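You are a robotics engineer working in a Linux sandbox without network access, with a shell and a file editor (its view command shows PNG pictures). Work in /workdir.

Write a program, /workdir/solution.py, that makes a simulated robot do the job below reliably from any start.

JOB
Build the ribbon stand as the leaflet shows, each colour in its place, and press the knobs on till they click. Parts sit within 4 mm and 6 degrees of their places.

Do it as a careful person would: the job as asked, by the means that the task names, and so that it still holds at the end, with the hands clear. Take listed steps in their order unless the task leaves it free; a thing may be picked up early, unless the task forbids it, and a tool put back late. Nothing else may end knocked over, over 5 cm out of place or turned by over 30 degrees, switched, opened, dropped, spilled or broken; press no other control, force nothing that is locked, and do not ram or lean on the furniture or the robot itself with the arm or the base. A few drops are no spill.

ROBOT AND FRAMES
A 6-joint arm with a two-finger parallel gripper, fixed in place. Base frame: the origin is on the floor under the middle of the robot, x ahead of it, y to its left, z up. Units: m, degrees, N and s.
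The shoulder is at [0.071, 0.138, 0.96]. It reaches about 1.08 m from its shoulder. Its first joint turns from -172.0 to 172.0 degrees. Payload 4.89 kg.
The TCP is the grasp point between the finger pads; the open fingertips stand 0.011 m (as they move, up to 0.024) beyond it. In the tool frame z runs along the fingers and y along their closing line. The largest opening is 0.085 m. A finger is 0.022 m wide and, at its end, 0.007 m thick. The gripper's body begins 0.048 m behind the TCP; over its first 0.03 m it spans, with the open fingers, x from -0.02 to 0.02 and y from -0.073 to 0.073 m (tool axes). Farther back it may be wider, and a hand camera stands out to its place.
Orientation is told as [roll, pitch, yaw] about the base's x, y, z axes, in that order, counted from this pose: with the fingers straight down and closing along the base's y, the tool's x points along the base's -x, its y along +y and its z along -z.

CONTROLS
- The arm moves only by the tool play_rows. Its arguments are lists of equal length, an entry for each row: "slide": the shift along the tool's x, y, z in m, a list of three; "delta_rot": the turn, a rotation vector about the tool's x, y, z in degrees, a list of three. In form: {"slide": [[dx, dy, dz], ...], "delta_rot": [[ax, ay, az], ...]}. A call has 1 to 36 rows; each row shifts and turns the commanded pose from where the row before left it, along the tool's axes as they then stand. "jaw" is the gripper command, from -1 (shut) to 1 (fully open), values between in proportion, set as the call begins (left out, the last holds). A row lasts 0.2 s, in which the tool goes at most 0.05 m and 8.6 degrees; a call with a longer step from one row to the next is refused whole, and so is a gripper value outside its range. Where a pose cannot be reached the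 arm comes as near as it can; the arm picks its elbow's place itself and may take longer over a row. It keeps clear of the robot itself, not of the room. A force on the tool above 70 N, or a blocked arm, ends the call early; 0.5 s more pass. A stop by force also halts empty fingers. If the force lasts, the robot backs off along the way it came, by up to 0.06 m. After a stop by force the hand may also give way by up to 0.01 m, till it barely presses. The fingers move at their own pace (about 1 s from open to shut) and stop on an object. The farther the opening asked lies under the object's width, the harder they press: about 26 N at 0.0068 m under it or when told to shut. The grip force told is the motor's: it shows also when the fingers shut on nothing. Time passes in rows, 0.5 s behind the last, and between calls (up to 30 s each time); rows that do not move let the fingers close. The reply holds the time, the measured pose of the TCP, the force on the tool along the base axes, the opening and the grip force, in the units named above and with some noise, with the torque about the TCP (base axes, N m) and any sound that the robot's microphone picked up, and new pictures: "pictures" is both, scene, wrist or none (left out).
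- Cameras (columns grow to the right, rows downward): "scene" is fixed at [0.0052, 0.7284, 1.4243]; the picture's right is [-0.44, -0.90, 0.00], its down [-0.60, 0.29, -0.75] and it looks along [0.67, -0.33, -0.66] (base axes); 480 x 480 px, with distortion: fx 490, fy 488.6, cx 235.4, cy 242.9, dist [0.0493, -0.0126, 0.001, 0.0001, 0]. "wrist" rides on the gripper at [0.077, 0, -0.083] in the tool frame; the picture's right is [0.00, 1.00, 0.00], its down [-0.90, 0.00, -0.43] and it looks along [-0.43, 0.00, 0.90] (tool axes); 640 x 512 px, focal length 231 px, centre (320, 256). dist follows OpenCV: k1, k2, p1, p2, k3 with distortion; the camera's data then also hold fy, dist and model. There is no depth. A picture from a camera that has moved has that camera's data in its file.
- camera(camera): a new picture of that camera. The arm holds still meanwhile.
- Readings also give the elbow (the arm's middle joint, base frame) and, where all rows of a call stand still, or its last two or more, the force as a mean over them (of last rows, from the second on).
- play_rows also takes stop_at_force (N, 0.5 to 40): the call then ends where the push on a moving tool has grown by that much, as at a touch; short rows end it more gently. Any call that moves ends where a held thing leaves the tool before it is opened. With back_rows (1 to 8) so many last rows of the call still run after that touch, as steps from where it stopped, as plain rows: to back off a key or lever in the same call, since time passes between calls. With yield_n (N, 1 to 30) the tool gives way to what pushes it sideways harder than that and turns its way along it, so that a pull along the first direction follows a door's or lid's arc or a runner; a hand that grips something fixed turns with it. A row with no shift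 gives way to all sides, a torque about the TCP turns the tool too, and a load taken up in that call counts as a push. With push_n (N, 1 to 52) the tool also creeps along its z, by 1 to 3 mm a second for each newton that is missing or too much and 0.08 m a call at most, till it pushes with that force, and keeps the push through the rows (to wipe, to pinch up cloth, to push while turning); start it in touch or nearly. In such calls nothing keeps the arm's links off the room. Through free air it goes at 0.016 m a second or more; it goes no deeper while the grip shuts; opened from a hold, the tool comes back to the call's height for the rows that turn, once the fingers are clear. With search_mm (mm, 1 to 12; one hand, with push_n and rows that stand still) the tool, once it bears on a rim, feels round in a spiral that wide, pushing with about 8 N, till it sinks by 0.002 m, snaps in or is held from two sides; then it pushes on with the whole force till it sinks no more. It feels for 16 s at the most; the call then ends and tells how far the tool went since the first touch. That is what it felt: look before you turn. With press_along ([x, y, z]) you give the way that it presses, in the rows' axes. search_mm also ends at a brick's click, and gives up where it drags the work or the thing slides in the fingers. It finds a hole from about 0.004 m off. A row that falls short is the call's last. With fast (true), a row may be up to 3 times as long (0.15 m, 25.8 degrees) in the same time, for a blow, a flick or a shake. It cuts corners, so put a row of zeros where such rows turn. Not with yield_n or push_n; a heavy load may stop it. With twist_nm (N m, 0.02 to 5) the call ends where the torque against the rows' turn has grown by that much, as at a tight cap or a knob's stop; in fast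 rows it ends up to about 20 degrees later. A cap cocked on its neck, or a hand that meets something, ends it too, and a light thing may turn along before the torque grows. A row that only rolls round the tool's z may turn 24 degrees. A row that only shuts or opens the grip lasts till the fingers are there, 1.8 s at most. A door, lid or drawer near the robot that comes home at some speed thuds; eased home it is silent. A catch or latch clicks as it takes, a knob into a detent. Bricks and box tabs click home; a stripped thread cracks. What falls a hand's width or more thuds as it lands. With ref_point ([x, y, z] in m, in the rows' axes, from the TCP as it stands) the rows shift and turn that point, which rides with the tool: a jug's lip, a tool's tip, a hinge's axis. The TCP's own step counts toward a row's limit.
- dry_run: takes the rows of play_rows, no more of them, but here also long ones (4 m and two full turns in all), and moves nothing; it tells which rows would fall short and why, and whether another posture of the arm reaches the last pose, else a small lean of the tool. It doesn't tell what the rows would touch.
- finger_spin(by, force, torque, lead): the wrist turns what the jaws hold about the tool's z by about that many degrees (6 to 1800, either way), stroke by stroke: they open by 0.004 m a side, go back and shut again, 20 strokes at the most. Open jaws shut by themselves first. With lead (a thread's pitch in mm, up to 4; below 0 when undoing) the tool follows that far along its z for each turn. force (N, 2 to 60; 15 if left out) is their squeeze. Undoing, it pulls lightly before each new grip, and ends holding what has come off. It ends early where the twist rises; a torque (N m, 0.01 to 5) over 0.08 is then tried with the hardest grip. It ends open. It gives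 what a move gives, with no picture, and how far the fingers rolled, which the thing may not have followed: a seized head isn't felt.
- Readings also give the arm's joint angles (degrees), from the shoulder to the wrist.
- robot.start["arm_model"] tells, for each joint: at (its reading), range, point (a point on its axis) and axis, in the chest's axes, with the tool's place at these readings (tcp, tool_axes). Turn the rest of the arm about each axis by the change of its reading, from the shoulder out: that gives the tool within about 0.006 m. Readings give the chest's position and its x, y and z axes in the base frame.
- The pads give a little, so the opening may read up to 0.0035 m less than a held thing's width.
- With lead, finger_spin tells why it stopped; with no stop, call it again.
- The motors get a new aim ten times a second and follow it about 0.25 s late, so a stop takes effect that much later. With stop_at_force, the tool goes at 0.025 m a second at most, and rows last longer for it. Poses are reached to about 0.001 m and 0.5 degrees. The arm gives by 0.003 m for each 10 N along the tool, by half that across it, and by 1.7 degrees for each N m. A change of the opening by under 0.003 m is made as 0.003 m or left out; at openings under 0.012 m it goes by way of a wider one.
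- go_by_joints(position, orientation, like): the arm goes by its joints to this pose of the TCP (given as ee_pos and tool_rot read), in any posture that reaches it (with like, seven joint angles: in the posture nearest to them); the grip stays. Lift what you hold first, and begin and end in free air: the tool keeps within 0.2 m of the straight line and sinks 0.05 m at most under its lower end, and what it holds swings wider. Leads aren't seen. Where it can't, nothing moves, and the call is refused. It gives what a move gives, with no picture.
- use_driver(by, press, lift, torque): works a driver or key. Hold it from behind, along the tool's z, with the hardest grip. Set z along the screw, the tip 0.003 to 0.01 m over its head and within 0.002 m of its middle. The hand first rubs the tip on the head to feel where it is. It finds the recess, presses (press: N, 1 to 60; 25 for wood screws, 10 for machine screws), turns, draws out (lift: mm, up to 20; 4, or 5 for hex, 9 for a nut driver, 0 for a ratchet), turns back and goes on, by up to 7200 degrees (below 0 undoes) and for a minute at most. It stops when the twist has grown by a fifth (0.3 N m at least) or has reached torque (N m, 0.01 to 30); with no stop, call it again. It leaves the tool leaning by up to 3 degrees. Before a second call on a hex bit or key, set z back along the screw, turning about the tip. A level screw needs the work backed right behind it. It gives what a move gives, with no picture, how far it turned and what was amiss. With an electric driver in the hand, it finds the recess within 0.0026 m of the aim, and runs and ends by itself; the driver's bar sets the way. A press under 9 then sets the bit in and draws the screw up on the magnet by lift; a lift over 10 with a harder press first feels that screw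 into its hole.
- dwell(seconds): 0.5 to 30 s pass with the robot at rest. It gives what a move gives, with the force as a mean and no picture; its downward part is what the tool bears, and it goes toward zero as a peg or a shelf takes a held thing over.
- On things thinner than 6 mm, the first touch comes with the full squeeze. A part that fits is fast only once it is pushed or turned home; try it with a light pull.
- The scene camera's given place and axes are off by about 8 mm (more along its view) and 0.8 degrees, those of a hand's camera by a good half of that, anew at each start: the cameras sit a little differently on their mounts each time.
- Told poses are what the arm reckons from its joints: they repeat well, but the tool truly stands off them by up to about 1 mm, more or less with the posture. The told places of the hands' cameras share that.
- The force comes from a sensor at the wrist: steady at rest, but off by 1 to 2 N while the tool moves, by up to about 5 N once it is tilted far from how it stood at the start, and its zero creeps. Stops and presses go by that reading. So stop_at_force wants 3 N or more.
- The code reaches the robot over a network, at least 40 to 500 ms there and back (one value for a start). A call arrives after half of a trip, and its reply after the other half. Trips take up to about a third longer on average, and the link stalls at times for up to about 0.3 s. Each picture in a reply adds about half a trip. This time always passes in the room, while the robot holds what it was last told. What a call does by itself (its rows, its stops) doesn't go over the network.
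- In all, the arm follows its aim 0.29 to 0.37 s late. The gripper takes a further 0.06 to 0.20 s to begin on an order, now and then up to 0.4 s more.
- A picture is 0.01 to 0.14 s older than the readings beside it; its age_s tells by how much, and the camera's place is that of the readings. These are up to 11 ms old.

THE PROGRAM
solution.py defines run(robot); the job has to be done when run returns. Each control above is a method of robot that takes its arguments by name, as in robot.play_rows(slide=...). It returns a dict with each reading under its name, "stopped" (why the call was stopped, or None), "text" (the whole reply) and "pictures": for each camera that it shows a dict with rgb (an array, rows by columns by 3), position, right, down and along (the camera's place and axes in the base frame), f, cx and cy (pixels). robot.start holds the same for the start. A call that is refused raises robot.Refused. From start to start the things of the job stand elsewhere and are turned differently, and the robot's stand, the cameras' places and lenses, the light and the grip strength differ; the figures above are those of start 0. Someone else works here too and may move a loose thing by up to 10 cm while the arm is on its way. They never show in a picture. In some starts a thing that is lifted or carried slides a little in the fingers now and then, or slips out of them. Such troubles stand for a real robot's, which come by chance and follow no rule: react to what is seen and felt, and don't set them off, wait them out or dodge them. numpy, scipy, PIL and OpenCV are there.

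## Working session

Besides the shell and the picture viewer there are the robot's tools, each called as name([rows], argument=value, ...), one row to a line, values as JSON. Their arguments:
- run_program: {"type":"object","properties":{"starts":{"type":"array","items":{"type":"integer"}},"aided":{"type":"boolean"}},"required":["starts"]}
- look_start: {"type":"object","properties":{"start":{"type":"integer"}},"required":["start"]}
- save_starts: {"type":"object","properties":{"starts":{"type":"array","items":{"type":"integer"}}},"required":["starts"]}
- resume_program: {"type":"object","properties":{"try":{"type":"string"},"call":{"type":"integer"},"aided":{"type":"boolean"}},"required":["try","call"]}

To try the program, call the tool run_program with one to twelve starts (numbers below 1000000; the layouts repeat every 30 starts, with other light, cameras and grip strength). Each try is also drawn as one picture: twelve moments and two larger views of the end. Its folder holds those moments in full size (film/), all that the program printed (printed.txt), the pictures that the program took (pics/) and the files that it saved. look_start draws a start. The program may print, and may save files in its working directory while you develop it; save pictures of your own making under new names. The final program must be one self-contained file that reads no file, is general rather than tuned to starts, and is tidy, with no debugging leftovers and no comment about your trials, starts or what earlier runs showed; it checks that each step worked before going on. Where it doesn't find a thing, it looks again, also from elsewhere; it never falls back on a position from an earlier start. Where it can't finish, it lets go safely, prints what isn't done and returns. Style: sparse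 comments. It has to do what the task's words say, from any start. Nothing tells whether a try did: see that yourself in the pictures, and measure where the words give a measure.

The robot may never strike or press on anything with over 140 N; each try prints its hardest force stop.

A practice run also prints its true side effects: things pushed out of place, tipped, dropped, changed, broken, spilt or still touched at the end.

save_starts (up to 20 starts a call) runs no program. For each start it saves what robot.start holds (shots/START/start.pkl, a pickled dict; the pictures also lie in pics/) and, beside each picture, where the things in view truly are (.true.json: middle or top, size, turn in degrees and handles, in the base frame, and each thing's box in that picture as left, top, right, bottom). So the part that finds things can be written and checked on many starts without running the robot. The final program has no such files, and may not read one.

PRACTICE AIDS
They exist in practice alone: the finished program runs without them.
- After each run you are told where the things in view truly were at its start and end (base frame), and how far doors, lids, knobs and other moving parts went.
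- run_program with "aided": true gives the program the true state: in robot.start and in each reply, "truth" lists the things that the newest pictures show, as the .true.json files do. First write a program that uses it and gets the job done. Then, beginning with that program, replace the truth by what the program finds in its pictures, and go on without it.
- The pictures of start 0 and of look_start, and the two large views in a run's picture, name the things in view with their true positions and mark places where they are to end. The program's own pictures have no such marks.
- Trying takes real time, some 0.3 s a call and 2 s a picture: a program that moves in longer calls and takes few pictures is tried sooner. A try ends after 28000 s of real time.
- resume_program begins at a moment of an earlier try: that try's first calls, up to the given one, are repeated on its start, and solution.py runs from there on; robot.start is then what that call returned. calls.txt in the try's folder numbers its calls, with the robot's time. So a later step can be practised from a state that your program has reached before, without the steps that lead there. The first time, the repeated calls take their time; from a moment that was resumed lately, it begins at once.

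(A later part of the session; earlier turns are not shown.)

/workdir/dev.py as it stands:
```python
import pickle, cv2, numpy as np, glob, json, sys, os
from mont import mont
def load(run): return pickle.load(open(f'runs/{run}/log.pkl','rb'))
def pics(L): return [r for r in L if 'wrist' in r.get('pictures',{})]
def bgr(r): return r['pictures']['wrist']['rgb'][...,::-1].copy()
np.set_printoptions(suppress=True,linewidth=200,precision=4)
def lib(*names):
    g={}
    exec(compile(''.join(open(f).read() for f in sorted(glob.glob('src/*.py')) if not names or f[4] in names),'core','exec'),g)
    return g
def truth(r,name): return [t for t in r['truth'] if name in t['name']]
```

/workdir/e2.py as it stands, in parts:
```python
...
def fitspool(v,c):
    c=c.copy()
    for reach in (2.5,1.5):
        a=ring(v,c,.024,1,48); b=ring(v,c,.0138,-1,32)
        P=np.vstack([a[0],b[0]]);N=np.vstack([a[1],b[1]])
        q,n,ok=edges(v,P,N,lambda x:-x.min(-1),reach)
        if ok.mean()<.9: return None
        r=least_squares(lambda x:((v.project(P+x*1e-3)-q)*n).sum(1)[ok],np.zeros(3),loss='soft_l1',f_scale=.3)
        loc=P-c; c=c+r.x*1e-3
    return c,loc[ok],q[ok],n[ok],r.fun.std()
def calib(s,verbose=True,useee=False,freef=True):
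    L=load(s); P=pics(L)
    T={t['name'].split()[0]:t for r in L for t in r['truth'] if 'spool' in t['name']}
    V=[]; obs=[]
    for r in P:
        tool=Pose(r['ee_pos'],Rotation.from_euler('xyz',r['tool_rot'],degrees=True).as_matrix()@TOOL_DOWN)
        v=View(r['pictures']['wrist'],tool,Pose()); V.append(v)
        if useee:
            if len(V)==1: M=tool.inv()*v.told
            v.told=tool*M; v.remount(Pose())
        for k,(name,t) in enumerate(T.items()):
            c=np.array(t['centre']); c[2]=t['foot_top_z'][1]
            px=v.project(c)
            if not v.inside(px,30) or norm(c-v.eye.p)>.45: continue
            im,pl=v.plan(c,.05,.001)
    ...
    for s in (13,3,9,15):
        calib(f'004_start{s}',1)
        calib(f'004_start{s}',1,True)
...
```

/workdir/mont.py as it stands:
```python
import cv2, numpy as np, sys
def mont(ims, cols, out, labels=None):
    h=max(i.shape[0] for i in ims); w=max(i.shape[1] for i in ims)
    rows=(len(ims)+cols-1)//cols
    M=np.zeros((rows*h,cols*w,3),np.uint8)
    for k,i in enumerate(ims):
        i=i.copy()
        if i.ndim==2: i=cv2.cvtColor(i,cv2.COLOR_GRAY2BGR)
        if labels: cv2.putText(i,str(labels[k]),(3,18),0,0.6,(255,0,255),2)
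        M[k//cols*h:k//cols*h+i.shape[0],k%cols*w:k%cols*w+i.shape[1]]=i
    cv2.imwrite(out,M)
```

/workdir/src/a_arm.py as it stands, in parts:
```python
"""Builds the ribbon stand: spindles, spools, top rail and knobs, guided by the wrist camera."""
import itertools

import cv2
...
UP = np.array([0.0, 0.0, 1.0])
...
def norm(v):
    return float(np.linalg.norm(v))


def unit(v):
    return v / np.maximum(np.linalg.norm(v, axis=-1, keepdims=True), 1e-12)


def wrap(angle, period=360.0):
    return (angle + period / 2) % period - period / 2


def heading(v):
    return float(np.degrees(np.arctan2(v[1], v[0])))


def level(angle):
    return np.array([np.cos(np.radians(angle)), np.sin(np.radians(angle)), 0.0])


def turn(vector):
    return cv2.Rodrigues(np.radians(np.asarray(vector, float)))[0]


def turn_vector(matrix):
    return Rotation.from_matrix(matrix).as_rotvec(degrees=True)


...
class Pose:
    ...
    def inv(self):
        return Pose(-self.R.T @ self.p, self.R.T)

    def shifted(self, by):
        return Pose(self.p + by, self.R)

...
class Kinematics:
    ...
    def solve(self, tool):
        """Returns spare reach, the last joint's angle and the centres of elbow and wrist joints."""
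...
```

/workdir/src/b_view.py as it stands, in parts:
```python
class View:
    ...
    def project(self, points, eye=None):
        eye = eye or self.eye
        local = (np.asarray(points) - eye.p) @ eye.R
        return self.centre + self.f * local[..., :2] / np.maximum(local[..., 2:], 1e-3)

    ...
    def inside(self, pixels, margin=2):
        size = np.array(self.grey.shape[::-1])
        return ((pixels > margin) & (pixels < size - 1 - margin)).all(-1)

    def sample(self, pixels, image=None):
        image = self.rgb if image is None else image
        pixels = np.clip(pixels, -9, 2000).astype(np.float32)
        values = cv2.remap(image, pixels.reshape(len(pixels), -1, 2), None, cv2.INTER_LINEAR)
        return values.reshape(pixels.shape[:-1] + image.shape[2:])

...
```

```bash
cd /workdir; cat > e3.py <<'E'
from e2 import *
import e2
for s in (13,15):
    V,P,z=calib(f'004_start{s}',0)
    M=V[0].tool.inv()*V[0].told
    for v in V[::2]: print(((v.told.p-v.tool([.077,0,-.083]))*1e3).round(2), turn_vector(v.told.R@(v.tool.R@M.R).T).round(2))
src=open('e2.py').read().replace("-x.min(-1)","-x.min(-1)").replace("V.append(v)","V.append(v); v.rgb=v.rgb**2.2").replace(".024,1",".0245,1").replace(".0138",".0134")
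exec(src)
E
python3 e3.py | grep -v '^    '
```

```text
[-0.14 -0.5  -0.03] [ 0. -0.  0.]
[-0.39 -0.25 -0.18] [-0.07  0.   -0.06]
[-0.81 -0.18  0.08] [-0.09  0.09 -0.03]
[-0.55 -0.67 -0.2 ] [-0.04 -0.05 -0.1 ]
[-0.38 -0.25 -0.08] [ 0.02  0.06 -0.01]
[-0.54 -0.7  -0.1 ] [-0.21 -0.07 -0.09]
[-0.39 -0.18  0.23] [-0.16  0.04 -0.01]
[-0.69 -0.57 -0.07] [-0.16  0.05 -0.04]
[-0.52 -0.39  0.08] [-0.12  0.02 -0.  ]
[-0.71 -0.29  0.07] [-0.11  0.09 -0.07]
[-0.66 -0.52 -0.17] [-0.  0. -0.]
[-0.2   0.03  0.09] [-0.02  0.   -0.06]
[-0.65 -0.24  0.09] [-0.07 -0.03 -0.01]
[-0.49 -0.23 -0.1 ] [-0.01 -0.   -0.04]
[-0.54 -0.01  0.  ] [-0.03 -0.07 -0.08]
[-1.15 -0.04 -0.03] [-0.05 -0.08 -0.06]
[-0.63 -0.27  0.07] [-0.04 -0.09  0.01]
[-0.6  -0.07 -0.03] [-0.04  0.   -0.04]
[-0.55 -0.   -0.17] [-0.08 -0.06 -0.05]
[-0.83 -0.19  0.28] [ 0.02 -0.02 -0.07]
004_start13 27 rms 0.194 single 0.114 mount [-1.18 -0.18 -0.99 -0.18  0.12  0.13] z,f [1.11 0.63] rad,bias,h [ 0.13 -0.06 -0.22 -1.01]
004_start13 27 rms 0.194 single 0.114 mount [-0.19  0.18 -1.66 -0.13  0.06  0.23] z,f [1.2  1.49] rad,bias,h [ 0.11 -0.08 -0.23 -0.84]
004_start13 27 rms 0.199 single 0.114 mount [-1.16 -0.35 -0.35 -0.22  0.12  0.13] z,f [1.17 0.  ] rad,bias,h [ 0.1  -0.04 -0.2  -1.08]
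004_start3 36 rms 0.142 single 0.112 mount [-4.87 -0.84 -9.57 -0.23 -0.12  0.01] z,f [-0.14  0.24] rad,bias,h [ 0.1  -0.13 -0.25  0.09]
004_start3 37 rms 0.184 single 0.112 mount [-5.4  -0.22 -8.25 -0.15 -0.09  0.05] z,f [-0.25 -0.53] rad,bias,h [ 0.07 -0.11 -0.23  0.1 ]
004_start3 36 rms 0.142 single 0.112 mount [-4.86 -0.84 -9.3  -0.23 -0.13  0.02] z,f [-0.18  0.  ] rad,bias,h [ 0.09 -0.12 -0.24  0.11]
004_start9 36 rms 0.192 single 0.161 mount [-0.39  1.76  7.27  0.2   0.48 -0.22] z,f [-0.53 -0.43] rad,bias,h [ 0.04 -0.04 -0.24  0.08]
004_start9 36 rms 0.191 single 0.161 mount [-0.54  2.04  6.49  0.17  0.56 -0.23] z,f [-0.27  0.27] rad,bias,h [ 0.05 -0.05 -0.24  0.13]
004_start9 36 rms 0.194 single 0.161 mount [-0.38  1.78  6.77  0.19  0.48 -0.22] z,f [-0.47 -0.  ] rad,bias,h [ 0.06 -0.05 -0.25  0.07]
004_start15 25 rms 0.226 single 0.138 mount [-2.66  1.22 -1.27  0.09  0.53  0.34] z,f [1.45 0.19] rad,bias,h [ 0.14 -0.12 -0.24 -0.32]
004_start15 25 rms 0.187 single 0.137 mount [-2.01  1.67 -0.73  0.07  0.5   0.32] z,f [0.64 0.19] rad,bias,h [ 0.16 -0.11 -0.24 -0.06]
004_start15 25 rms 0.226 single 0.138 mount [-2.67  1.22 -1.04  0.09  0.53  0.34] z,f [1.48 0.  ] rad,bias,h [ 0.13 -0.12 -0.23 -0.38]
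```

```bash
cd /workdir; cat > e4.py <<'E'
from e2 import *
V,P,z=calib('004_start3',0)
T=[t for r in P for t in r['truth']]
def g(n): return [t for t in T if n in t['name']]
print(g('leaflet')[0]); print({t['name'] for t in T})
def plane(v,o,a,b,ra,rb,st):
    A,B=np.meshgrid(np.arange(ra[0],ra[1],st),np.arange(rb[1],rb[0],-st))
    im=v.sample(v.project(o+A[...,None]*a+B[...,None]*b)); im=np.clip(im*200,0,255).astype(np.uint8)[...,::-1].copy()
    for q in np.arange(np.ceil(ra[0]*100),ra[1]*100): cv2.line(im,(int((q/100-ra[0])/st),0),(int((q/100-ra[0])/st),20 if q%5==0 else 8),(255,0,0),1)
    for q in np.arange(np.ceil(rb[0]*100),rb[1]*100): cv2.line(im,(0,int((rb[1]-q/100)/st)),(20 if q%5==0 else 8,int((rb[1]-q/100)/st)),(255,0,0),1)
    return im
X,Y=np.eye(3)[:2]
ims=[]
for k,h in ((13,.03),(16,.03),(15,.03)):
    ims.append(plane(V[k],np.array([.78,.51,z+h]),Y,X,(-.13,.13),(-.05,.05),.0004))
for k,h in ((13,.024),(16,.024),(17,.024)):
    ims.append(plane(V[k],np.array([.66,.51,z+h]),Y,X,(-.13,.13),(-.05,.05),.0004))
mont(ims,2,'v/a.png')
import json
R={}
for s in range(30):
    TT=json.load(open(f'shots/{s}/pics/000_scene.true.json'))['things']
    r=[t for t in TT if 'rail' in t['name']][0]; a=level(r['yaw']+90); b=level(r['yaw']+180)
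    for t in TT:
        d=np.array(t['centre'])-r['centre']; R.setdefault(t['name'].split()[-1],[]).append([d@a,d@b])
for k in R: print(k,np.min(R[k],0),np.max(R[k],0))
E
python3 e4.py
```

```text
{'name': 'leaflet', 'centre': [1.009, 0.192, 0.873], 'size': [0.42, 0.193, 0.265], 'yaw': -89.0, 'tilt': 0, 'foot_top_z': [0.74, 1.005]}
{'leaflet', 'top rail', 'blue ribbon spool', 'red ribbon spool', 'purple ribbon spool', 'spindle', 'yellow ribbon spool', 'orange ribbon spool', 'gift bows parcel', 'green ribbon spool', 'knob', 'ribbon stand base', 'pink ribbon spool'}
base [-0.1386 -0.3705] [ 0.099  -0.1061]
spindle [ 0.1188 -0.0552] [0.1202 0.0552]
spool [-0.1846 -0.8464] [ 0.2256 -0.1895]
rail [0. 0.] [0. 0.]
knob [-0.1732 -0.3741] [0.2489 0.2199]
```

View /workdir/v/a.png

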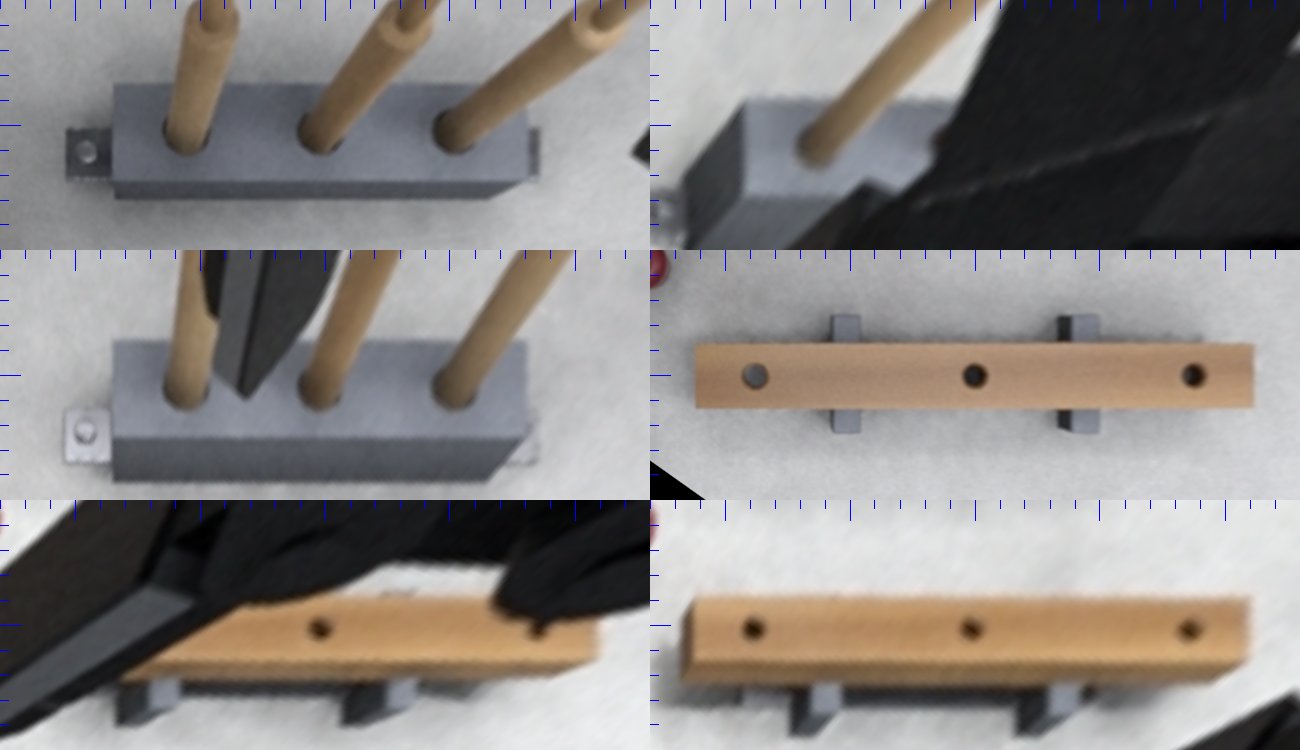

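```bash
cd /workdir; cat > src/c_fit.py <<'E'


def circle(count):
    angle = np.arange(count) * 2 * np.pi / count
    return np.stack([np.cos(angle), np.sin(angle), np.zeros(count)], 1)


def lathe(*profile):
    return np.vstack([radius * circle(48) + z * UP for radius, z in profile])


def block(length, width, low, high):
    return np.array(list(itertools.product((-length / 2, length / 2), (-width / 2, width / 2), (low, high))))


class Shape:
    """What shows of a part: the outline of convex pieces and flat rings (centre, radius, sense),
    where the tint, a function of colour, falls off."""

    def __init__(self, tint, pieces=(), rings=(), shown=None):
        self.tint, self.pieces, self.rings, self.shown = tint, pieces, rings, shown

    def outline(self, view, pose):
        """Points in the part's frame, and the outward normals of their pictures."""
        points, normals = [], []
        flat = [view.project(pose(piece)).astype(np.float32) for piece in self.pieces]
        hulls = [cv2.convexHull(pixels, returnPoints=False)[:, 0] for pixels in flat]
        for k, (piece, hull) in enumerate(zip(self.pieces, hulls)):
            after = np.roll(hull, -1)
            sides = flat[k][after] - flat[k][hull]
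            lengths = np.linalg.norm(sides, axis=1)
            ends = np.cumsum(lengths)
            count = int(np.clip(ends[-1] / 2, 24, 160))
            along = (np.arange(count) + 0.5) * ends[-1] / count
            side = np.searchsorted(ends, along)
            back = ((ends[side] - along) / lengths[side])[:, None]
            spots = piece[after[side]] * (1 - back) + piece[hull[side]] * back
            out = unit(sides[side] @ np.array([[0.0, -1.0], [1.0, 0.0]]))
            keep = np.ones(count, bool) if self.shown is None else self.shown(spots)
            for other in set(range(len(hulls))) - {k}:
                keep &= [cv2.pointPolygonTest(flat[other][hulls[other]], tuple(pixel), True) < -0.5
                         for pixel in view.project(pose(spots))]
            points.append(spots[keep])
            normals.append(out[keep])
        for centre, radius, sense in self.rings:
            spokes = circle(int(np.clip(2000 * radius, 16, 48)))
            spots = centre + radius * spokes
            across = np.cross(spots - pose.inv()(view.eye.p), np.cross(UP, spokes))
            across *= sense * np.sign((across * spokes).sum(1, keepdims=True))
            points.append(spots)
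            normals.append(unit((across @ pose.R.T @ view.eye.R)[:, :2]))
        return np.vstack(points), np.vstack(normals)

    def edges(self, view, pose, reach):
        """Outline points, the edge found across each within reach (pixels), normals, and which were found."""
        points, normals = self.outline(view, pose)
        pixels = view.project(pose(points))
        if not len(points):
            return points, pixels, normals, np.zeros(0, bool)
        steps = np.arange(-reach - 2.5, reach + 2.51, 0.25)
        colours = view.sample(pixels[:, None] + steps[:, None] * normals[:, None])
        fall = -4 * gaussian_filter1d(self.tint(colours), 2.5, axis=1, order=1, mode="nearest")
        row, at = np.arange(len(points)), fall[:, 10:-10].argmax(1) + 10
        before, peak, behind = fall[row, at - 1], fall[row, at], fall[row, at + 1]
        found = (peak >= np.maximum(before, behind)) & (peak > 0.03) & view.inside(pixels, reach + 3)
        offset = steps[at] + 0.125 * (before - behind) / np.minimum(before - 2 * peak + behind, -1e-6)
        return points, pixels + offset[:, None] * normals, normals, found


def fit(shape, views, pose, shift, tilt=(0, 0, 0), pivot=(0, 0, 0), reaches=(5, 3, 2), start=None):
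    """Lays the shape's outline on the views' edges. shift (mm) and tilt (degrees) tell how far the pose
    may be off along and about each axis. Returns the pose and the share of the outline that matches."""
    spread = np.array([*np.multiply(shift, 1e-3), *tilt, 0.25])
    anchor = pose(pivot)

    def posed(x):
        R = turn(x[3:6] * spread[3:6]) @ pose.R
        return Pose(anchor + x[:3] * spread[:3] - R @ pivot, R)

    x = np.zeros(7)
    if start is not None:
        x[:6] = np.r_[start(pivot) - anchor, turn_vector(start.R @ pose.R.T)] / np.maximum(spread[:6], 1e-9)
        x[spread == 0] = 0
    for reach in reaches:
        seen = [(view, *shape.edges(view, posed(x), reach)) for view in views]
        if sum(found.sum() for *_, found in seen) < 8:
            return pose, 0.0

        def misses(x):
            now = posed(x)
            return x[6] * spread[6] + np.concatenate([((view.project(now(points)) - pixels) * normals).sum(1)[found]
                                                      for view, points, pixels, normals, found in seen])

        for scale in np.geomspace(reach / 2, reach / 4, 4):
            miss = misses(x)
            slope = np.stack([(misses(x + 0.01 * e) - miss) * 100 if s else 0 * miss
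                              for e, s in zip(np.eye(7), spread)], 1)
            weighted = slope.T / (1 + (miss / scale) ** 2) ** 2
            x -= np.linalg.solve(weighted @ slope + np.eye(7), weighted @ miss + x)
    in_view = sum(view.inside(view.project(posed(x)(points)), 5).sum() for view, points, *_ in seen)
    return posed(x), float((np.abs(misses(x)) < 1).sum() / max(in_view, 20))


def warmth(rgb):
    return rgb[..., 0] - rgb[..., 2]


def redness(rgb):
    return rgb[..., 0] - 1.5 * rgb[..., 1]


def dye(rgb):
    return -rgb.min(-1)
E
cat > e5.py <<'E'
from e2 import *
import e2
globals().update({k:v for k,v in lib().items() if k not in('View','Pose')})
data=[]
for s in (13,3,9,15):
    V,P,z=calib(f'004_start{s}',0,freef=False); T=P[0]['truth']
    data.append((V,T,z))
def usable(v,pts,maxd): 
    px=v.project(pts); return v.inside(px,10).all() and ((px[:,1]<285)|((abs(px[:,0]-320)<75)&(px[:,1]<400))).all() and norm(pts.mean(0)-v.eye.p)<maxd
def study(name,mk,x0,z0,maxd,shift,tilt,pivot=(0,0,0)):
    x=np.array(x0,float)
    for it in range(4):
        sh=mk(x); O=[];Q=[]
        for V,T,z in data:
            for t in T:
                if name not in t['name']: continue
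                pose=Pose([*t['centre'][:2],z+z0],turn([0,0,t['yaw']]))
                vs=[v for v in V if usable(v,pose(np.vstack(sh.pieces)),maxd)]
                if not vs: continue
                p,q=fit(sh,vs,pose,shift,tilt,pivot); Q.append((len(vs),round(q,2),((p.p-pose.p)*1e3).round(1),turn_vector(p.R@pose.R.T).round(1)))
                for v in vs:
                    p1,q1=fit(sh,[v],p,(.5,.5,.5),reaches=(2,))
                    if q1>.6:
                        pts,px,n,ok=sh.edges(v,p1,2); O.append((v,p1,px[ok]))
        def res(y):
            s=mk(y[:-1]); out=[]
            for v,p,px in O:
                H=[cv2.convexHull(v.project(p(c)).astype(np.float32)) for c in s.pieces]
                out+=[max(cv2.pointPolygonTest(h,tuple(a),True) for h in H)+y[-1] for a in px]
            return np.r_[out,(y[:-1]-x)*.5]
        r=least_squares(res,np.r_[x,0.1],loss='cauchy',f_scale=.4,diff_step=1e-2,max_nfev=10); x=r.x[:-1]
        print(name,r.x.round(2),np.median(abs(r.fun)).round(2),len(O))
    for q in Q: print(q)
    return O,mk(x)
m=1e-3
def draw(O,sh,r=45):
    ims=[]
    for v,p,px in O:
        c=v.project(p(np.vstack(sh.pieces))); c=(c.max(0)+c.min(0))/2
        k=130/r; g=np.dstack(np.meshgrid(*[np.arange(260)/k-r]*2))+c
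        im=np.clip(v.sample(g)*200,0,255).astype(np.uint8)[...,::-1].copy()
        for a in (v.project(p(sh.outline(v,p)[0]))-c+r)*k: cv2.circle(im,tuple(a.round().astype(int)),1,(0,255,0),-1)
        ims.append(im)
    return ims
O,sh=study('knob',lambda x:Shape(redness,[lathe((x[0]*m,0),(x[0]*m,.012)),lathe((x[0]*m,x[1]*m),(x[2]*m,x[3]*m),(x[4]*m,x[5]*m),(x[6]*m,x[7]*m))]),[10,8,12,13,12,19,8,23],0,.25,(2,2,1),(0,0,0))
O.sort(key=lambda o:norm(o[0].eye.p-o[1].p)); ims=draw(O[:12:2],sh,30)
O,sh=study('spindle',lambda x:Shape(warmth,[lathe((x[0]*m,0),(x[0]*m,x[1]*m),(x[0]*m-.0015,x[1]*m+.0015)),lathe((x[2]*m,.09),(x[2]*m,x[3]*m-.0015),(x[2]*m-.0015,x[3]*m))],shown=lambda p:p[:,2]>.035),[8,92,4,116],0,.25,(2,2,0),(1,1,0),(0,0,.08))
O.sort(key=lambda o:norm(o[0].eye.p-o[1].p)); ims+=draw(O[:24:4],sh,50)
mont(ims,6,'v/a.png')
study('rail',lambda x:Shape(warmth,[block(x[0]*m,x[1]*m,x[2]*m-.01,x[3]*m)]),[224,26,10,10],.014,.3,(2,2,0),(0,0,1))
study('base',lambda x:Shape(warmth,[block(x[0]*m,x[1]*m,x[2]*m-.01,x[3]*m)]),[280,100,11,28],0,.5,(2,2,0),(0,0,1))
E
time python3 e5.py
```

```text
knob [10.48  7.26 11.88 14.94 11.86 19.8   8.62 23.05 -0.42] 0.12 12
knob [10.52  5.97 11.9  15.1  11.9  19.88  8.65 23.23 -0.43] 0.1 13
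knob [10.55  5.87 11.93 15.2  11.95 19.95  8.63 23.37 -0.48] 0.1 13
knob [10.56  5.88 11.95 15.15 12.   19.99  8.75 23.36 -0.52] 0.11 13
(1, 1.0, array([-0.2,  0.2, -0.6]), array([0., 0., 0.]))
(2, 0.87, array([-0.3,  0.5, -0.7]), array([0., 0., 0.]))
(4, 0.9, array([-0. , -0.4, -0.6]), array([0., 0., 0.]))
(1, 0.99, array([-0. ,  0.3, -0.7]), array([0., 0., 0.]))
(1, 0.78, array([-0.5, -0.5, -0.2]), array([0., 0., 0.]))
(4, 0.89, array([-0.4,  0.4, -1.2]), array([0., 0., 0.]))
spindle [  8.01  95.07   3.93 116.05  -0.23] 0.12 32
spindle [  8.    95.22   3.92 116.02  -0.23] 0.12 32
spindle [  8.01  95.26   3.93 116.04  -0.24] 0.12 32
spindle [  8.    95.28   3.92 116.07  -0.23] 0.11 32
(3, 0.99, array([-0.2, -0.6,  0. ]), array([0.4, 0. , 0. ]))
(3, 0.92, array([-0.3, -0. ,  0. ]), array([ 0.6, -0.1,  0. ]))
(3, 0.9, array([-0.3, -0.6,  0. ]), array([ 0.1, -0.1,  0. ]))
(2, 1.0, array([-0.6, -0.3,  0. ]), array([ 0., -0.,  0.]))
(3, 1.0, array([-0.8, -0.3,  0. ]), array([ 0. , -0.1,  0. ]))
(3, 1.0, array([-1.1, -0.4,  0. ]), array([-0.1,  0.1,  0. ]))
(3, 1.0, array([-0. , -0.1,  0. ]), array([ 0.3,  0. , -0. ]))
(3, 0.94, array([-0.1, -0.5,  0. ]), array([ 0.1, -0. , -0. ]))
(4, 1.0, array([-0.1, -0.3,  0. ]), array([ 0. , -0.1,  0. ]))
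(2, 1.0, array([-0.3, -0.4,  0. ]), array([-0.1, -0. ,  0. ]))
(1, 1.0, array([-0.6, -0. ,  0. ]), array([ 0.1, -0.1,  0. ]))
(2, 1.0, array([-0.3, -0.6,  0. ]), array([ 0.1, -0.1,  0. ]))
rail [224.05  26.37   9.8   10.06  -0.22] 0.13 13
rail [224.06  26.53   9.65  10.16  -0.33] 0.12 13
rail [224.07  26.62   9.57  10.24  -0.39] 0.12 13
rail [224.08  26.66   9.55  10.29  -0.42] 0.13 13
(3, 0.63, array([ 0.6, -1.4,  0. ]), array([0. , 0. , 0.1]))
(2, 1.0, array([-0.3, -0.3,  0. ]), array([ 0.,  0., -0.]))
(3, 0.99, array([ 0.1, -0.4,  0. ]), array([ 0.,  0., -0.]))
(5, 0.99, array([ 0. , -0.4,  0. ]), array([ 0. ,  0. , -0.1]))
base [280.52 100.6   12.13  27.71  -0.42] 0.16 10
base [280.8  100.72  12.43  27.73  -0.44] 0.14 10
base [281.02 100.84  12.6   27.79  -0.48] 0.14 10
base [281.21 100.94  12.68  27.86  -0.52] 0.14 10
(3, 0.94, array([-0.1, -1.8,  0. ]), array([0. , 0. , 0.5]))
(2, 0.88, array([0.2, 0. , 0. ]), array([ 0.,  0., -0.]))
(3, 0.96, array([0.1, 0.3, 0. ]), array([0. , 0. , 0.4]))
(2, 0.99, array([0.4, 0. , 0. ]), array([0. , 0. , 0.2]))
real	0m6.554s
user	0m7.430s
sys	0m0.232s
```

View /workdir/v/a.png

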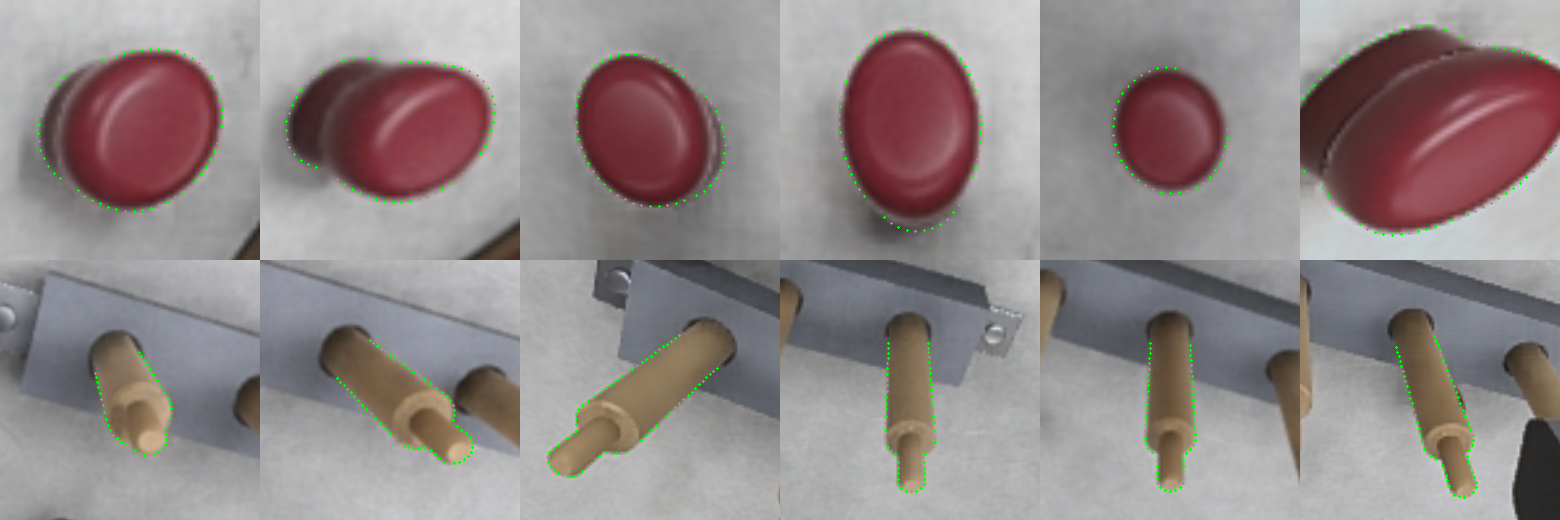

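```bash
cd /workdir; mkdir -p old; cp src/*.py old/; cat > src/b_view.py <<'E'


class Mount:
    """Where the wrist camera truly sits, compared with where it is told to be."""

    def __init__(self, picture, tool):
        self.on_tool = tool.inv() * self.told(picture)
        self.offset = np.zeros(3)
        self.error = Pose()

    @staticmethod
    def told(picture):
        axes = np.column_stack([picture["right"], picture["down"], picture["along"]])
        return Pose(picture["position"], Rotation.from_matrix(axes).as_matrix())

    def match_readings(self, views):
        terms = np.vstack([np.hstack([view.reading.R, np.eye(3)]) for view in views] + [0.3 * np.eye(6)[3:]])
        gaps = np.concatenate([view.told.p - view.reading.p for view in views] + [np.zeros(3)])
        solution = np.linalg.lstsq(terms, gaps, rcond=None)[0]
        axes = Rotation.from_matrix([view.reading.R.T @ view.told.R for view in views]).mean().as_matrix()
        self.on_tool, self.offset = Pose(solution[:3], axes), solution[3:]


class View:
    """A wrist picture, balanced so that the table is white, with its camera's pose."""

    def __init__(self, picture, reading, opening, mount):
        self.told, self.reading, self.opening = Mount.told(picture), reading, opening
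        self.f = picture["f"]
        self.centre = np.array([picture["cx"], picture["cy"]]) - 0.5
        raw = np.asarray(picture["rgb"], np.float32)
        few = raw[::4, ::4].reshape(-1, 3)
        high, low = few.max(1), few.min(1)
        pale = (high - low < 0.25 * high) & (high > 0.6 * np.percentile(high, 95))
        unclipped = pale & (high < 250)
        white = np.median(few[unclipped], axis=0) if unclipped.sum() > 50 else np.full(3, 200.0)
        white *= (np.percentile(few[pale, 1], 70) if pale.any() else 200.0) / white[1]
        self.rgb = raw / white.astype(np.float32)
        self.hsv = cv2.cvtColor(cv2.GaussianBlur(self.rgb, (0, 0), 0.6), cv2.COLOR_RGB2HSV)
        self.remount(mount)

    def remount(self, mount):
        camera = self.told.shifted(-mount.offset)
        self.tool, self.eye = camera * mount.on_tool.inv(), camera * mount.error
        self.free = np.ones(self.rgb.shape[:2], np.float32)
        for piece in hand_pieces(self.opening):
            self.paint(self.free, self.tool(piece), 0)

    def from_tool(self):
        other = copy.copy(self)
        other.tool, other.eye = Pose(), self.tool.inv() * self.eye
        return other

    def project(self, points, eye=None):
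        eye = eye or self.eye
        local = (np.asarray(points) - eye.p) @ eye.R
        return self.centre + self.f * local[..., :2] / np.maximum(local[..., 2:], 0.005)

    def rays(self, pixels):
        flat = (np.asarray(pixels, float) - self.centre) / self.f
        return unit(np.concatenate([flat, np.ones_like(flat[..., :1])], -1) @ self.eye.R.T)

    def sample(self, pixels, image=None):
        image = self.rgb if image is None else image
        if not pixels.size:
            return np.zeros(pixels.shape[:-1] + image.shape[2:])
        pixels = np.clip(pixels, -9, 2000).astype(np.float32)
        values = cv2.remap(image, pixels.reshape(len(pixels), -1, 2), None, cv2.INTER_LINEAR)
        return values.reshape(pixels.shape[:-1] + image.shape[2:])

    def shows(self, pixels, margin=5):
        """Which pixels are in the picture and not behind the hand."""
        size = np.array(self.free.shape[::-1])
        return ((pixels > margin) & (pixels < size - 1 - margin)).all(-1) & (self.sample(pixels, self.free) > 0.5)

    def paint(self, image, points, value):
        hull = cv2.convexHull(np.clip(self.project(points), -2e4, 2e4).astype(np.float32))
        cv2.fillConvexPoly(image, np.round(hull).astype(np.int32), value)

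    def coloured(self, hue, width, saturation):
        h, s, v = cv2.split(self.hsv)
        return ((np.abs(wrap(h - hue)) < width) & (s > saturation) & (s * v > 0.08)).astype(np.float32)


def grid(centre, reach, step):
    span = np.arange(-round(reach / step), round(reach / step) + 1) * step
    return np.dstack([*np.meshgrid(span, span), np.zeros((len(span),) * 2)]) + centre


def fingertip(opening):
    """How far the fingertips stand beyond the TCP."""
    return 0.0243 - 0.0572 + np.sqrt(0.0572 ** 2 - (opening / 2 - 0.0058) ** 2)


def hand_pieces(opening):
    """Corners of the convex pieces of the hand: fingers, knuckles, inner links, outer links and palm."""
    y, z = opening / 2, fingertip(opening)
    profiles = [(0.011, [(y, z), (y + 0.007, z), (y + 0.015, z - 0.038), (y, z - 0.038)]),
                (0.014, [(y + 0.002, z - 0.038), (y + 0.015, z - 0.038), (y + 0.031, z - 0.047), (y + 0.031, z - 0.056)]),
                (0.020, [(y + 0.002, z - 0.041), (y + 0.013, z - 0.046), (0.022, -0.075), (0.010, -0.068)]),
                (0.014, [(y + 0.019, z - 0.05), (y + 0.031, z - 0.05), (0.061 + y / 4, -0.075), (0.03, -0.075)])]
    pieces = [np.array([(x, side * a, b) for x in (-half, half) for a, b in profile])
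              for half, profile in profiles for side in (-1, 1)]
    return pieces + [np.vstack([block(0.04, 0.04, -0.07, -0.064), lathe((0.038, -0.08))])]
E
python3 - <<'E'
s=open('/workdir/src/a_arm.py').read()
s=s.replace("import itertools\n","import copy\nimport itertools\n")
open('/workdir/src/a_arm.py','w').write(s)
s=open('/workdir/src/c_fit.py').read()
s=s.replace('''        pixels = view.project(pose(points))
        if not len(points):
''','''        pixels = view.project(pose(points))
        shown = view.shows(pixels + 2 * normals, reach + 3)
        points, pixels, normals = points[shown], pixels[shown], normals[shown]
        if not len(points):
''').replace(" & view.inside(pixels, reach + 3)","")
s=s.replace('''    in_view = sum(view.inside(view.project(posed(x)(points)), 5).sum() for view, points, *_ in seen)
''','''    in_view = sum(len(found) for *_, found in seen)
''')
open('/workdir/src/c_fit.py','w').write(s)
E
cat > src/d_find.py <<'E'


class Kind:
    """A kind of part. Its frame is in the middle of its underside. Colour is hue, hue range and least
    saturation; solids are (length, width, bottom, top), round where the width is None."""

    def __init__(self, name, family, colour, solids, shape):
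        self.name, self.family, self.colour, self.solids, self.shape = name, family, colour, solids, shape
        self.height = solids[-1][3]
        self.width = solids[0][1] or solids[0][0]
        self.middle = self.height / 2 * UP
        self.pieces = [block(*solid) if solid[1] else lathe((solid[0] / 2, solid[2]), (solid[0] / 2, solid[3]))
                       for solid in solids]


def spool(colour, hue, height):
    rings = [(height * UP, 0.0245, 1), (height * UP, 0.0134, -1)]
    return Kind(colour + " spool", "spool", (hue, 15, 0.22), [(0.056, None, 0, height)], Shape(dye, rings=rings))


PITCH = 0.088
SHOULDER = 0.096
WOOD = (30, 14, 0.28)
BASE = Kind("base", "base", WOOD, [(0.28, 0.1, 0, 0.028)], Shape(warmth, [block(0.28, 0.1, 0.002, 0.028)]))
RAIL = Kind("top rail", "rail", WOOD, [(0.224, 0.026, 0, 0.01)], Shape(warmth, [block(0.224, 0.026, 0, 0.01)]))
SPINDLE = Kind("spindle", "spindle", WOOD, [(0.016, None, 0, SHOULDER), (0.008, None, SHOULDER, 0.116)],
               Shape(warmth, [lathe((0.0068, 0), (0.008, 0.0012), (0.008, 0.0952), (0.007, 0.0962)),
                              lathe((0.004, 0.09), (0.004, 0.1145), (0.0025, 0.116))]))
RACKED_SPINDLE = Shape(warmth, SPINDLE.shape.pieces, shown=lambda points: points[:, 2] > 0.035)
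KNOB = Kind("knob", "knob", (352, 14, 0.35), [(0.024, None, 0, 0.023)],
            Shape(redness, [lathe((0.0102, 0), (0.0102, 0.012)),
                            lathe((0.0102, 0.007), (0.0118, 0.0145), (0.0118, 0.0192), (0.0085, 0.0227))]))
RED, ORANGE = spool("red", 0, 0.033), spool("orange", 23, 0.033)
GREEN, YELLOW, PINK = spool("green", 132, 0.022), spool("yellow", 50, 0.022), spool("pink", 324, 0.022)
BLUE, PURPLE = spool("blue", 225, 0.033), spool("purple", 261, 0.033)
SPOOLS = [RED, GREEN, BLUE, ORANGE, YELLOW, PURPLE, PINK]


def peaks(score, least, apart, count):
    score, found = score.copy(), []
    while len(found) < count and score.max() > least:
        row, column = np.unravel_index(score.argmax(), score.shape)
        found.append((row, column))
        cv2.circle(score, (int(column), int(row)), apart, 0, -1)
    return found


def contrast(image, inner, outer):
    return cv2.filter2D(image, -1, inner / inner.sum() - outer / outer.sum())


def face_colour(view, centre):
    """The spool whose colour shows on a level face with this centre, if any."""
    colours = view.sample(view.project(centre + 0.019 * circle(32)))
    hue, saturation, _ = cv2.cvtColor(np.median(colours, 0)[None, None], cv2.COLOR_RGB2HSV)[0, 0]
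    kind = min(SPOOLS, key=lambda kind: abs(wrap(kind.colour[0] - hue)))
    return kind if saturation > 0.15 and abs(wrap(kind.colour[0] - hue)) < 25 else None


def find_spools(view, table):
    """The spools that lie flat on the table in one view, by the rings on their faces."""
    places = grid([*view.tool.p[:2], table + 0.028], 0.6, 0.002)
    radius = np.linalg.norm(grid((0, 0, 0), 0.028, 0.002), axis=2)
    score = contrast(dye(view.sample(view.project(places))), abs(radius - 0.019) < 0.0045,
                     (abs(radius - 0.0262) < 0.0014) | (abs(radius - 0.0116) < 0.0014))
    found = {}
    for at in peaks(score, 0.1, 20, 16):
        kind = face_colour(view, places[at])
        if kind and kind not in found and view.shows(view.project(places[at] + 0.026 * circle(12))).all():
            sight = places[at] - view.eye.p
            face = view.eye.p + sight * (table + kind.height - view.eye.p[2]) / sight[2]
            pose, match = fit(kind.shape, [view], Pose(face - kind.height * UP), (5, 5, 8), reaches=(2, 1.5))
            if match > 0.85:
                found[kind] = pose
    return found


def calibrate(mount, views, table):
    """Sets the camera's mounting error so that the spools agree between views. Returns the table's height."""
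    mount.match_readings(views)
    sightings, spots = [], []
    for view in views:
        view.remount(mount)
        for kind, pose in find_spools(view, table).items():
            if norm(pose.p - view.eye.p) < 0.5:
                known = [k for k, (other, p) in enumerate(spots) if other is kind and norm((p - pose.p)[:2]) < 0.03]
                if not known:
                    spots.append((kind, pose.p))
                points, pixels, normals, found = kind.shape.edges(view, pose, 1.5)
                sightings.append((view, (known or [len(spots) - 1])[0], points[found], pixels[found], normals[found]))

    def misses(x):
        error = Pose(x[:3] * 1e-3, turn(x[3:6]))
        return [x[7] + ((view.project(points + np.r_[spots[k][1][:2], table] + 1e-3 * x[[8 + 2 * k, 9 + 2 * k, 6]],
                                      view.told.shifted(-mount.offset) * error) - pixels) * normals).sum(1)
                for view, k, points, pixels, normals in sightings]

    x = np.zeros(8 + 2 * len(spots))
    prior = np.r_[0.3, 0.3, 0.2, 3, 3, 3, 1.5, np.full(len(x) - 7, 0.01)]
    while len({id(sighting[0]) for sighting in sightings}) >= 5:
        x = least_squares(lambda x: np.concatenate(misses(x) + [prior * x]), x, loss="soft_l1").x
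        errors = [np.sqrt(np.mean(miss ** 2)) for miss in misses(x)]
        if max(errors) < 0.6:
            mount.error = Pose(x[:3] * 1e-3, turn(x[3:6]))
            for view in views:
                view.remount(mount)
            return table + x[6] * 1e-3
        del sightings[int(np.argmax(errors))]
    return None


def occupancy(views, masks, places):
    """For each place, the share of the views that show it in which it has the mask's colour."""
    votes = seen = 0
    for view, mask in zip(views, masks):
        pixels = view.project(places)
        votes = votes + view.sample(pixels, mask * view.free)
        seen = seen + view.sample(pixels, view.free)
    return votes / np.maximum(seen, min(2, len(views)))


def best_views(views, kind, pose, count=3):
    corners = pose(np.vstack(kind.pieces))
    showing = [view for view in views if view.shows(view.project(corners)).mean() > 0.7]
    return sorted(showing, key=lambda view: norm(view.eye.p - pose.p))[:count]


def find_standing(kind, views, masks, centre, reach, count):
    """Poses of upright parts of a kind whose undersides are at the centre's height, the best first."""
    length, width = kind.solids[0][:2]
    step = 0.004 if width else 0.003
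    heights = (0.045, 0.065, 0.085) if kind is SPINDLE else (0.6 * kind.height,)
    places = grid(centre, reach, step)
    filled = np.min([occupancy(views, masks, places + z * UP) for z in heights], 0) ** 2
    near = grid((0, 0, 0), 0.55 * length + 0.03, step)
    yaws = np.arange(0, 180, 4) if width else [0]
    scores = []
    for yaw in yaws:
        outside = (np.maximum(abs(near @ level(yaw)) - length / 2, abs(near @ level(yaw + 90)) - width / 2)
                   if width else np.linalg.norm(near, axis=2) - length / 2)
        scores.append(contrast(filled, outside < -0.002, abs(outside - 0.016) < 0.007))
    found = []
    for at in peaks(np.max(scores, 0), 0.2, int(0.02 / step), count + 5):
        pose = Pose(places[at], turn([0, 0, yaws[np.argmax([score[at] for score in scores])]]))
        pose, match = fit(RACKED_SPINDLE if kind is SPINDLE else kind.shape, best_views(views, kind, pose), pose,
                          (6, 6, 0.5), (0, 0, 3 if width else 0), reaches=(7, 4, 2) if width else (3, 2))
        if match > 0.55 and all(norm(pose.p - other.p) > 0.015 for _, other in found):
            found.append((match, pose))
    return [pose for _, pose in sorted(found, key=lambda item: -item[0])[:count]]


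def label_contrast(views, base):
    """How much redder the middle of the base's -y side is than the rest of it; None if no view shows it."""
    face = base(np.array([[(x, -0.05, z) for x in np.linspace(-0.09, 0.09, 37)] for z in (0.01, 0.015, 0.02)]))
    middle = np.abs(np.linspace(-0.09, 0.09, 37)) < 0.036
    votes = []
    for view in views:
        sight = view.eye.p - face[1, 18]
        pixels = view.project(face)
        if -unit(sight) @ base.R[:, 1] * 0.016 * view.f / norm(sight) > 2.5 and view.shows(pixels[:, middle]).mean() > 0.8:
            wood = view.sample(pixels, view.coloured(32, 14, 0.3))
            red = view.sample(pixels, view.coloured(350, 24, 0.15))
            if wood[:, ~middle].mean() > 0.5:
                votes.append(red[:, middle].mean() - wood[:, middle].mean())
    return float(np.median(votes)) if votes else None


def find_leaflet(views, table):
    """The leaning sheet, from print matched between views: a pose with x along its foot and y up its slope."""
    sift, matcher = cv2.SIFT_create(contrastThreshold=0.025), cv2.BFMatcher()
    marks = [sift.detectAndCompute(np.clip(view.rgb.mean(2) * 210, 0, 255).astype(np.uint8),
                                   view.free.astype(np.uint8)) for view in views]
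    cloud = []
    for (a, (spots_a, codes_a)), (b, (spots_b, codes_b)) in itertools.combinations(zip(views, marks), 2):
        if norm(a.eye.p - b.eye.p) < 0.12 or min(len(spots_a), len(spots_b)) < 2:
            continue
        for best, second in matcher.knnMatch(codes_a, codes_b, 2):
            if best.distance < 0.8 * second.distance:
                u, v = a.rays(spots_a[best.queryIdx].pt), b.rays(spots_b[best.trainIdx].pt)
                s, t = np.linalg.lstsq(np.column_stack([u, -v]), b.eye.p - a.eye.p, rcond=None)[0]
                point = a.eye.p + s * u
                if 0.1 < s < 1 and norm(point - b.eye.p - t * v) < 0.003 and 0.01 < point[2] - table < 0.3:
                    cloud.append(point)
    cloud, on_sheet = np.array(cloud), np.zeros(0, bool)
    if len(cloud) < 20:
        return None
    for a, b, c in cloud[np.random.default_rng(0).integers(len(cloud), size=(600, 3))]:
        normal = unit(np.cross(b - a, c - a))
        close = (np.abs((cloud - a) @ normal) < 0.005) & (np.linalg.norm(cloud - (a + b + c) / 3, axis=1) < 0.3)
        if 0.15 < abs(normal[2]) < 0.8 and close.sum() > on_sheet.sum():
            on_sheet = close
    if on_sheet.sum() < 20:
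        return None
    middle = cloud[on_sheet].mean(0)
    normal = np.linalg.svd(cloud[on_sheet] - middle, full_matrices=False)[2][2]
    normal *= np.sign(normal[2])
    along = unit(np.cross(UP, normal))
    slope = np.cross(normal, along)
    middle = middle + along * np.mean(np.percentile((cloud[on_sheet] - middle) @ along, (2, 98)))
    return Pose(middle - slope * (middle[2] - table) / slope[2], np.column_stack([along, slope, normal]))
E
cat >> dev.py <<'E'
def views_of(G,P):
    rd=lambda r:G['Pose'](r['ee_pos'],G['Rotation'].from_euler('xyz',r['tool_rot'],degrees=True).as_matrix()@G['TOOL_DOWN'])
    M=G['Mount'](P[0]['pictures']['wrist'],rd(P[0]))
    return M,[G['View'](r['pictures']['wrist'],rd(r),r['gripper_width'],M) for r in P]
def show(v): return np.clip(v.rgb*200,0,255).astype(np.uint8)[...,::-1].copy()
E
cat > e6.py <<'E'
from dev import *
import time
G=lib(); globals().update(G)
ims=[]
for s in (13,3,9,15):
    P=pics(load(f'004_start{s}')); M,V=views_of(G,P); T=[t for r in P for t in r['truth']]
    t0=time.time(); z=calibrate(M,V[:11],.74); print(s,'cal',round(time.time()-t0,1),z,M.error.p*1e3,turn_vector(M.error.R),M.offset*1e3,M.on_tool.p*1e3,[len(find_spools(v,z)) for v in V[:11]])
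    W=V[1:6]; c=V[2].tool.p+.1*level(heading(V[2].tool.p))
    t0=time.time(); lf=find_leaflet(W,z); tl=[t for t in T if t['name']=='leaflet'][0]
    print('leaflet',round(time.time()-t0,1),(lf.p-tl['centre'])@turn([0,0,tl['yaw']]),heading(lf.R[:,0]),tl['yaw'],np.degrees(np.arcsin(lf.R[2,2])))
    for kind,h,n in ((BASE,0,1),(RAIL,.014,1),(SPINDLE,0,3),(KNOB,0,3)):
        t0=time.time(); F=find_standing(kind,W,[v.coloured(*kind.colour) for v in W],[*c[:2],z+h],.6,n+2)
        print(kind.name,round(time.time()-t0,1),[round(min(norm((p.p-t['centre'])[:2]) for t in T if kind.name in t['name'])*1e3,1) for p in F])
        if kind is BASE:
            b=F[0]; print('  label',round(heading(b.R[:,0])),T[0]['yaw'],label_contrast(V[:11],b),label_contrast(V[:11],b*Pose(R=turn([0,0,180]))))
    im=show(V[6]); im[cv2.Canny((V[6].free*255).astype(np.uint8),10,10)>0]=(0,255,0); ims.append(im[256:])
P=pics(load('003_start6')); M,V=views_of(G,P); print(calibrate(M,V,.74))
for v in V[-4::2]:
    im=show(v); im[cv2.Canny((v.free*255).astype(np.uint8),10,10)>0]=(0,255,0); ims.append(im[256:])
mont(ims,2,'v/a.png')
E
python3 e6.py
```

```text
13 cal 0.8 0.740215832790753 [-1.2046  0.0035  0.2596] [-0.1106  0.1347  0.133 ] [-0.4332 -0.5018 -0.1529] [ 76.7771   0.101  -83.0526] [5, 6, 7, 3, 1, 3, 4, 1, 5, 2, 2]
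leaflet 0.5 [-0.0187 -0.0983 -0.1328] -50.03290714671084 -50.0 30.00353431525723
base 0.3 [1.2, 19.3, 19.4]
  label 136 -44.0 None 0.45021700859069824
top rail 0.2 [0.4, 28.6, 23.2]
spindle 0.2 [0.4, 0.6, 0.6]
knob 0.1 [0.5, 0.7, 0.7]
3 cal 0.8 0.7399980615468795 [-4.7261 -0.8644 -9.295 ] [-0.2359 -0.1625  0.0091] [-0.6201  0.1533 -0.102 ] [ 76.9128   0.0951 -83.08  ] [5, 5, 4, 2, 1, 3, 3, 3, 4, 3, 3]
leaflet 0.4 [-0.0034 -0.0989 -0.133 ] -89.13912605711296 -89.0 30.00508476308908
base 0.2 [1.0, 21.0, 20.2]
  label 94 -86.0 None 0.6368489861488342
top rail 0.2 [1.0, 19.7, 30.7]
spindle 0.2 [0.5, 0.3, 0.6]
knob 0.1 [0.2, 0.3, 0.8]
9 cal 0.9 0.7391157217598436 [-0.2894  1.7416  6.6309] [ 0.1785  0.4556 -0.2265] [-0.2714  0.2862  0.4293] [ 76.9493   0.0323 -82.5414] [6, 7, 7, 2, 1, 4, 4, 3, 6, 4, 4]
leaflet 0.3 [-0.0119 -0.0994 -0.1339] -46.20546413921185 -46.0 30.01243194638826
base 0.2 [0.3, 18.1]
  label 51 51.0 0.4879123270511627 None
top rail 0.2 [0.4, 16.4, 27.5]
spindle 0.1 [1.7, 2.4, 1.8]
knob 0.1 [0.8, 1.0]
15 cal 0.6 0.7409223347369932 [-2.7641  1.1698 -0.9705] [0.091  0.5512 0.3656] [-0.6954 -0.2559  0.1429] [ 76.8404   0.0063 -82.7733] [3, 7, 7, 1, 1, 6, 4, 1, 4, 1, 2]
leaflet 0.3 [-0.0131 -0.0981 -0.1321] -44.71895621518707 -44.0 29.607353172276913
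base 0.2 [2.0, 27.4, 43.7]
  label 43 43.0 0.5953775644302368 -1.0
top rail 0.2 [1.2, 28.5, 26.9]
spindle 0.1 [1.1, 0.9, 1.2]
knob 0.1 [0.6, 0.9, 0.8]
0.73991816723437
```

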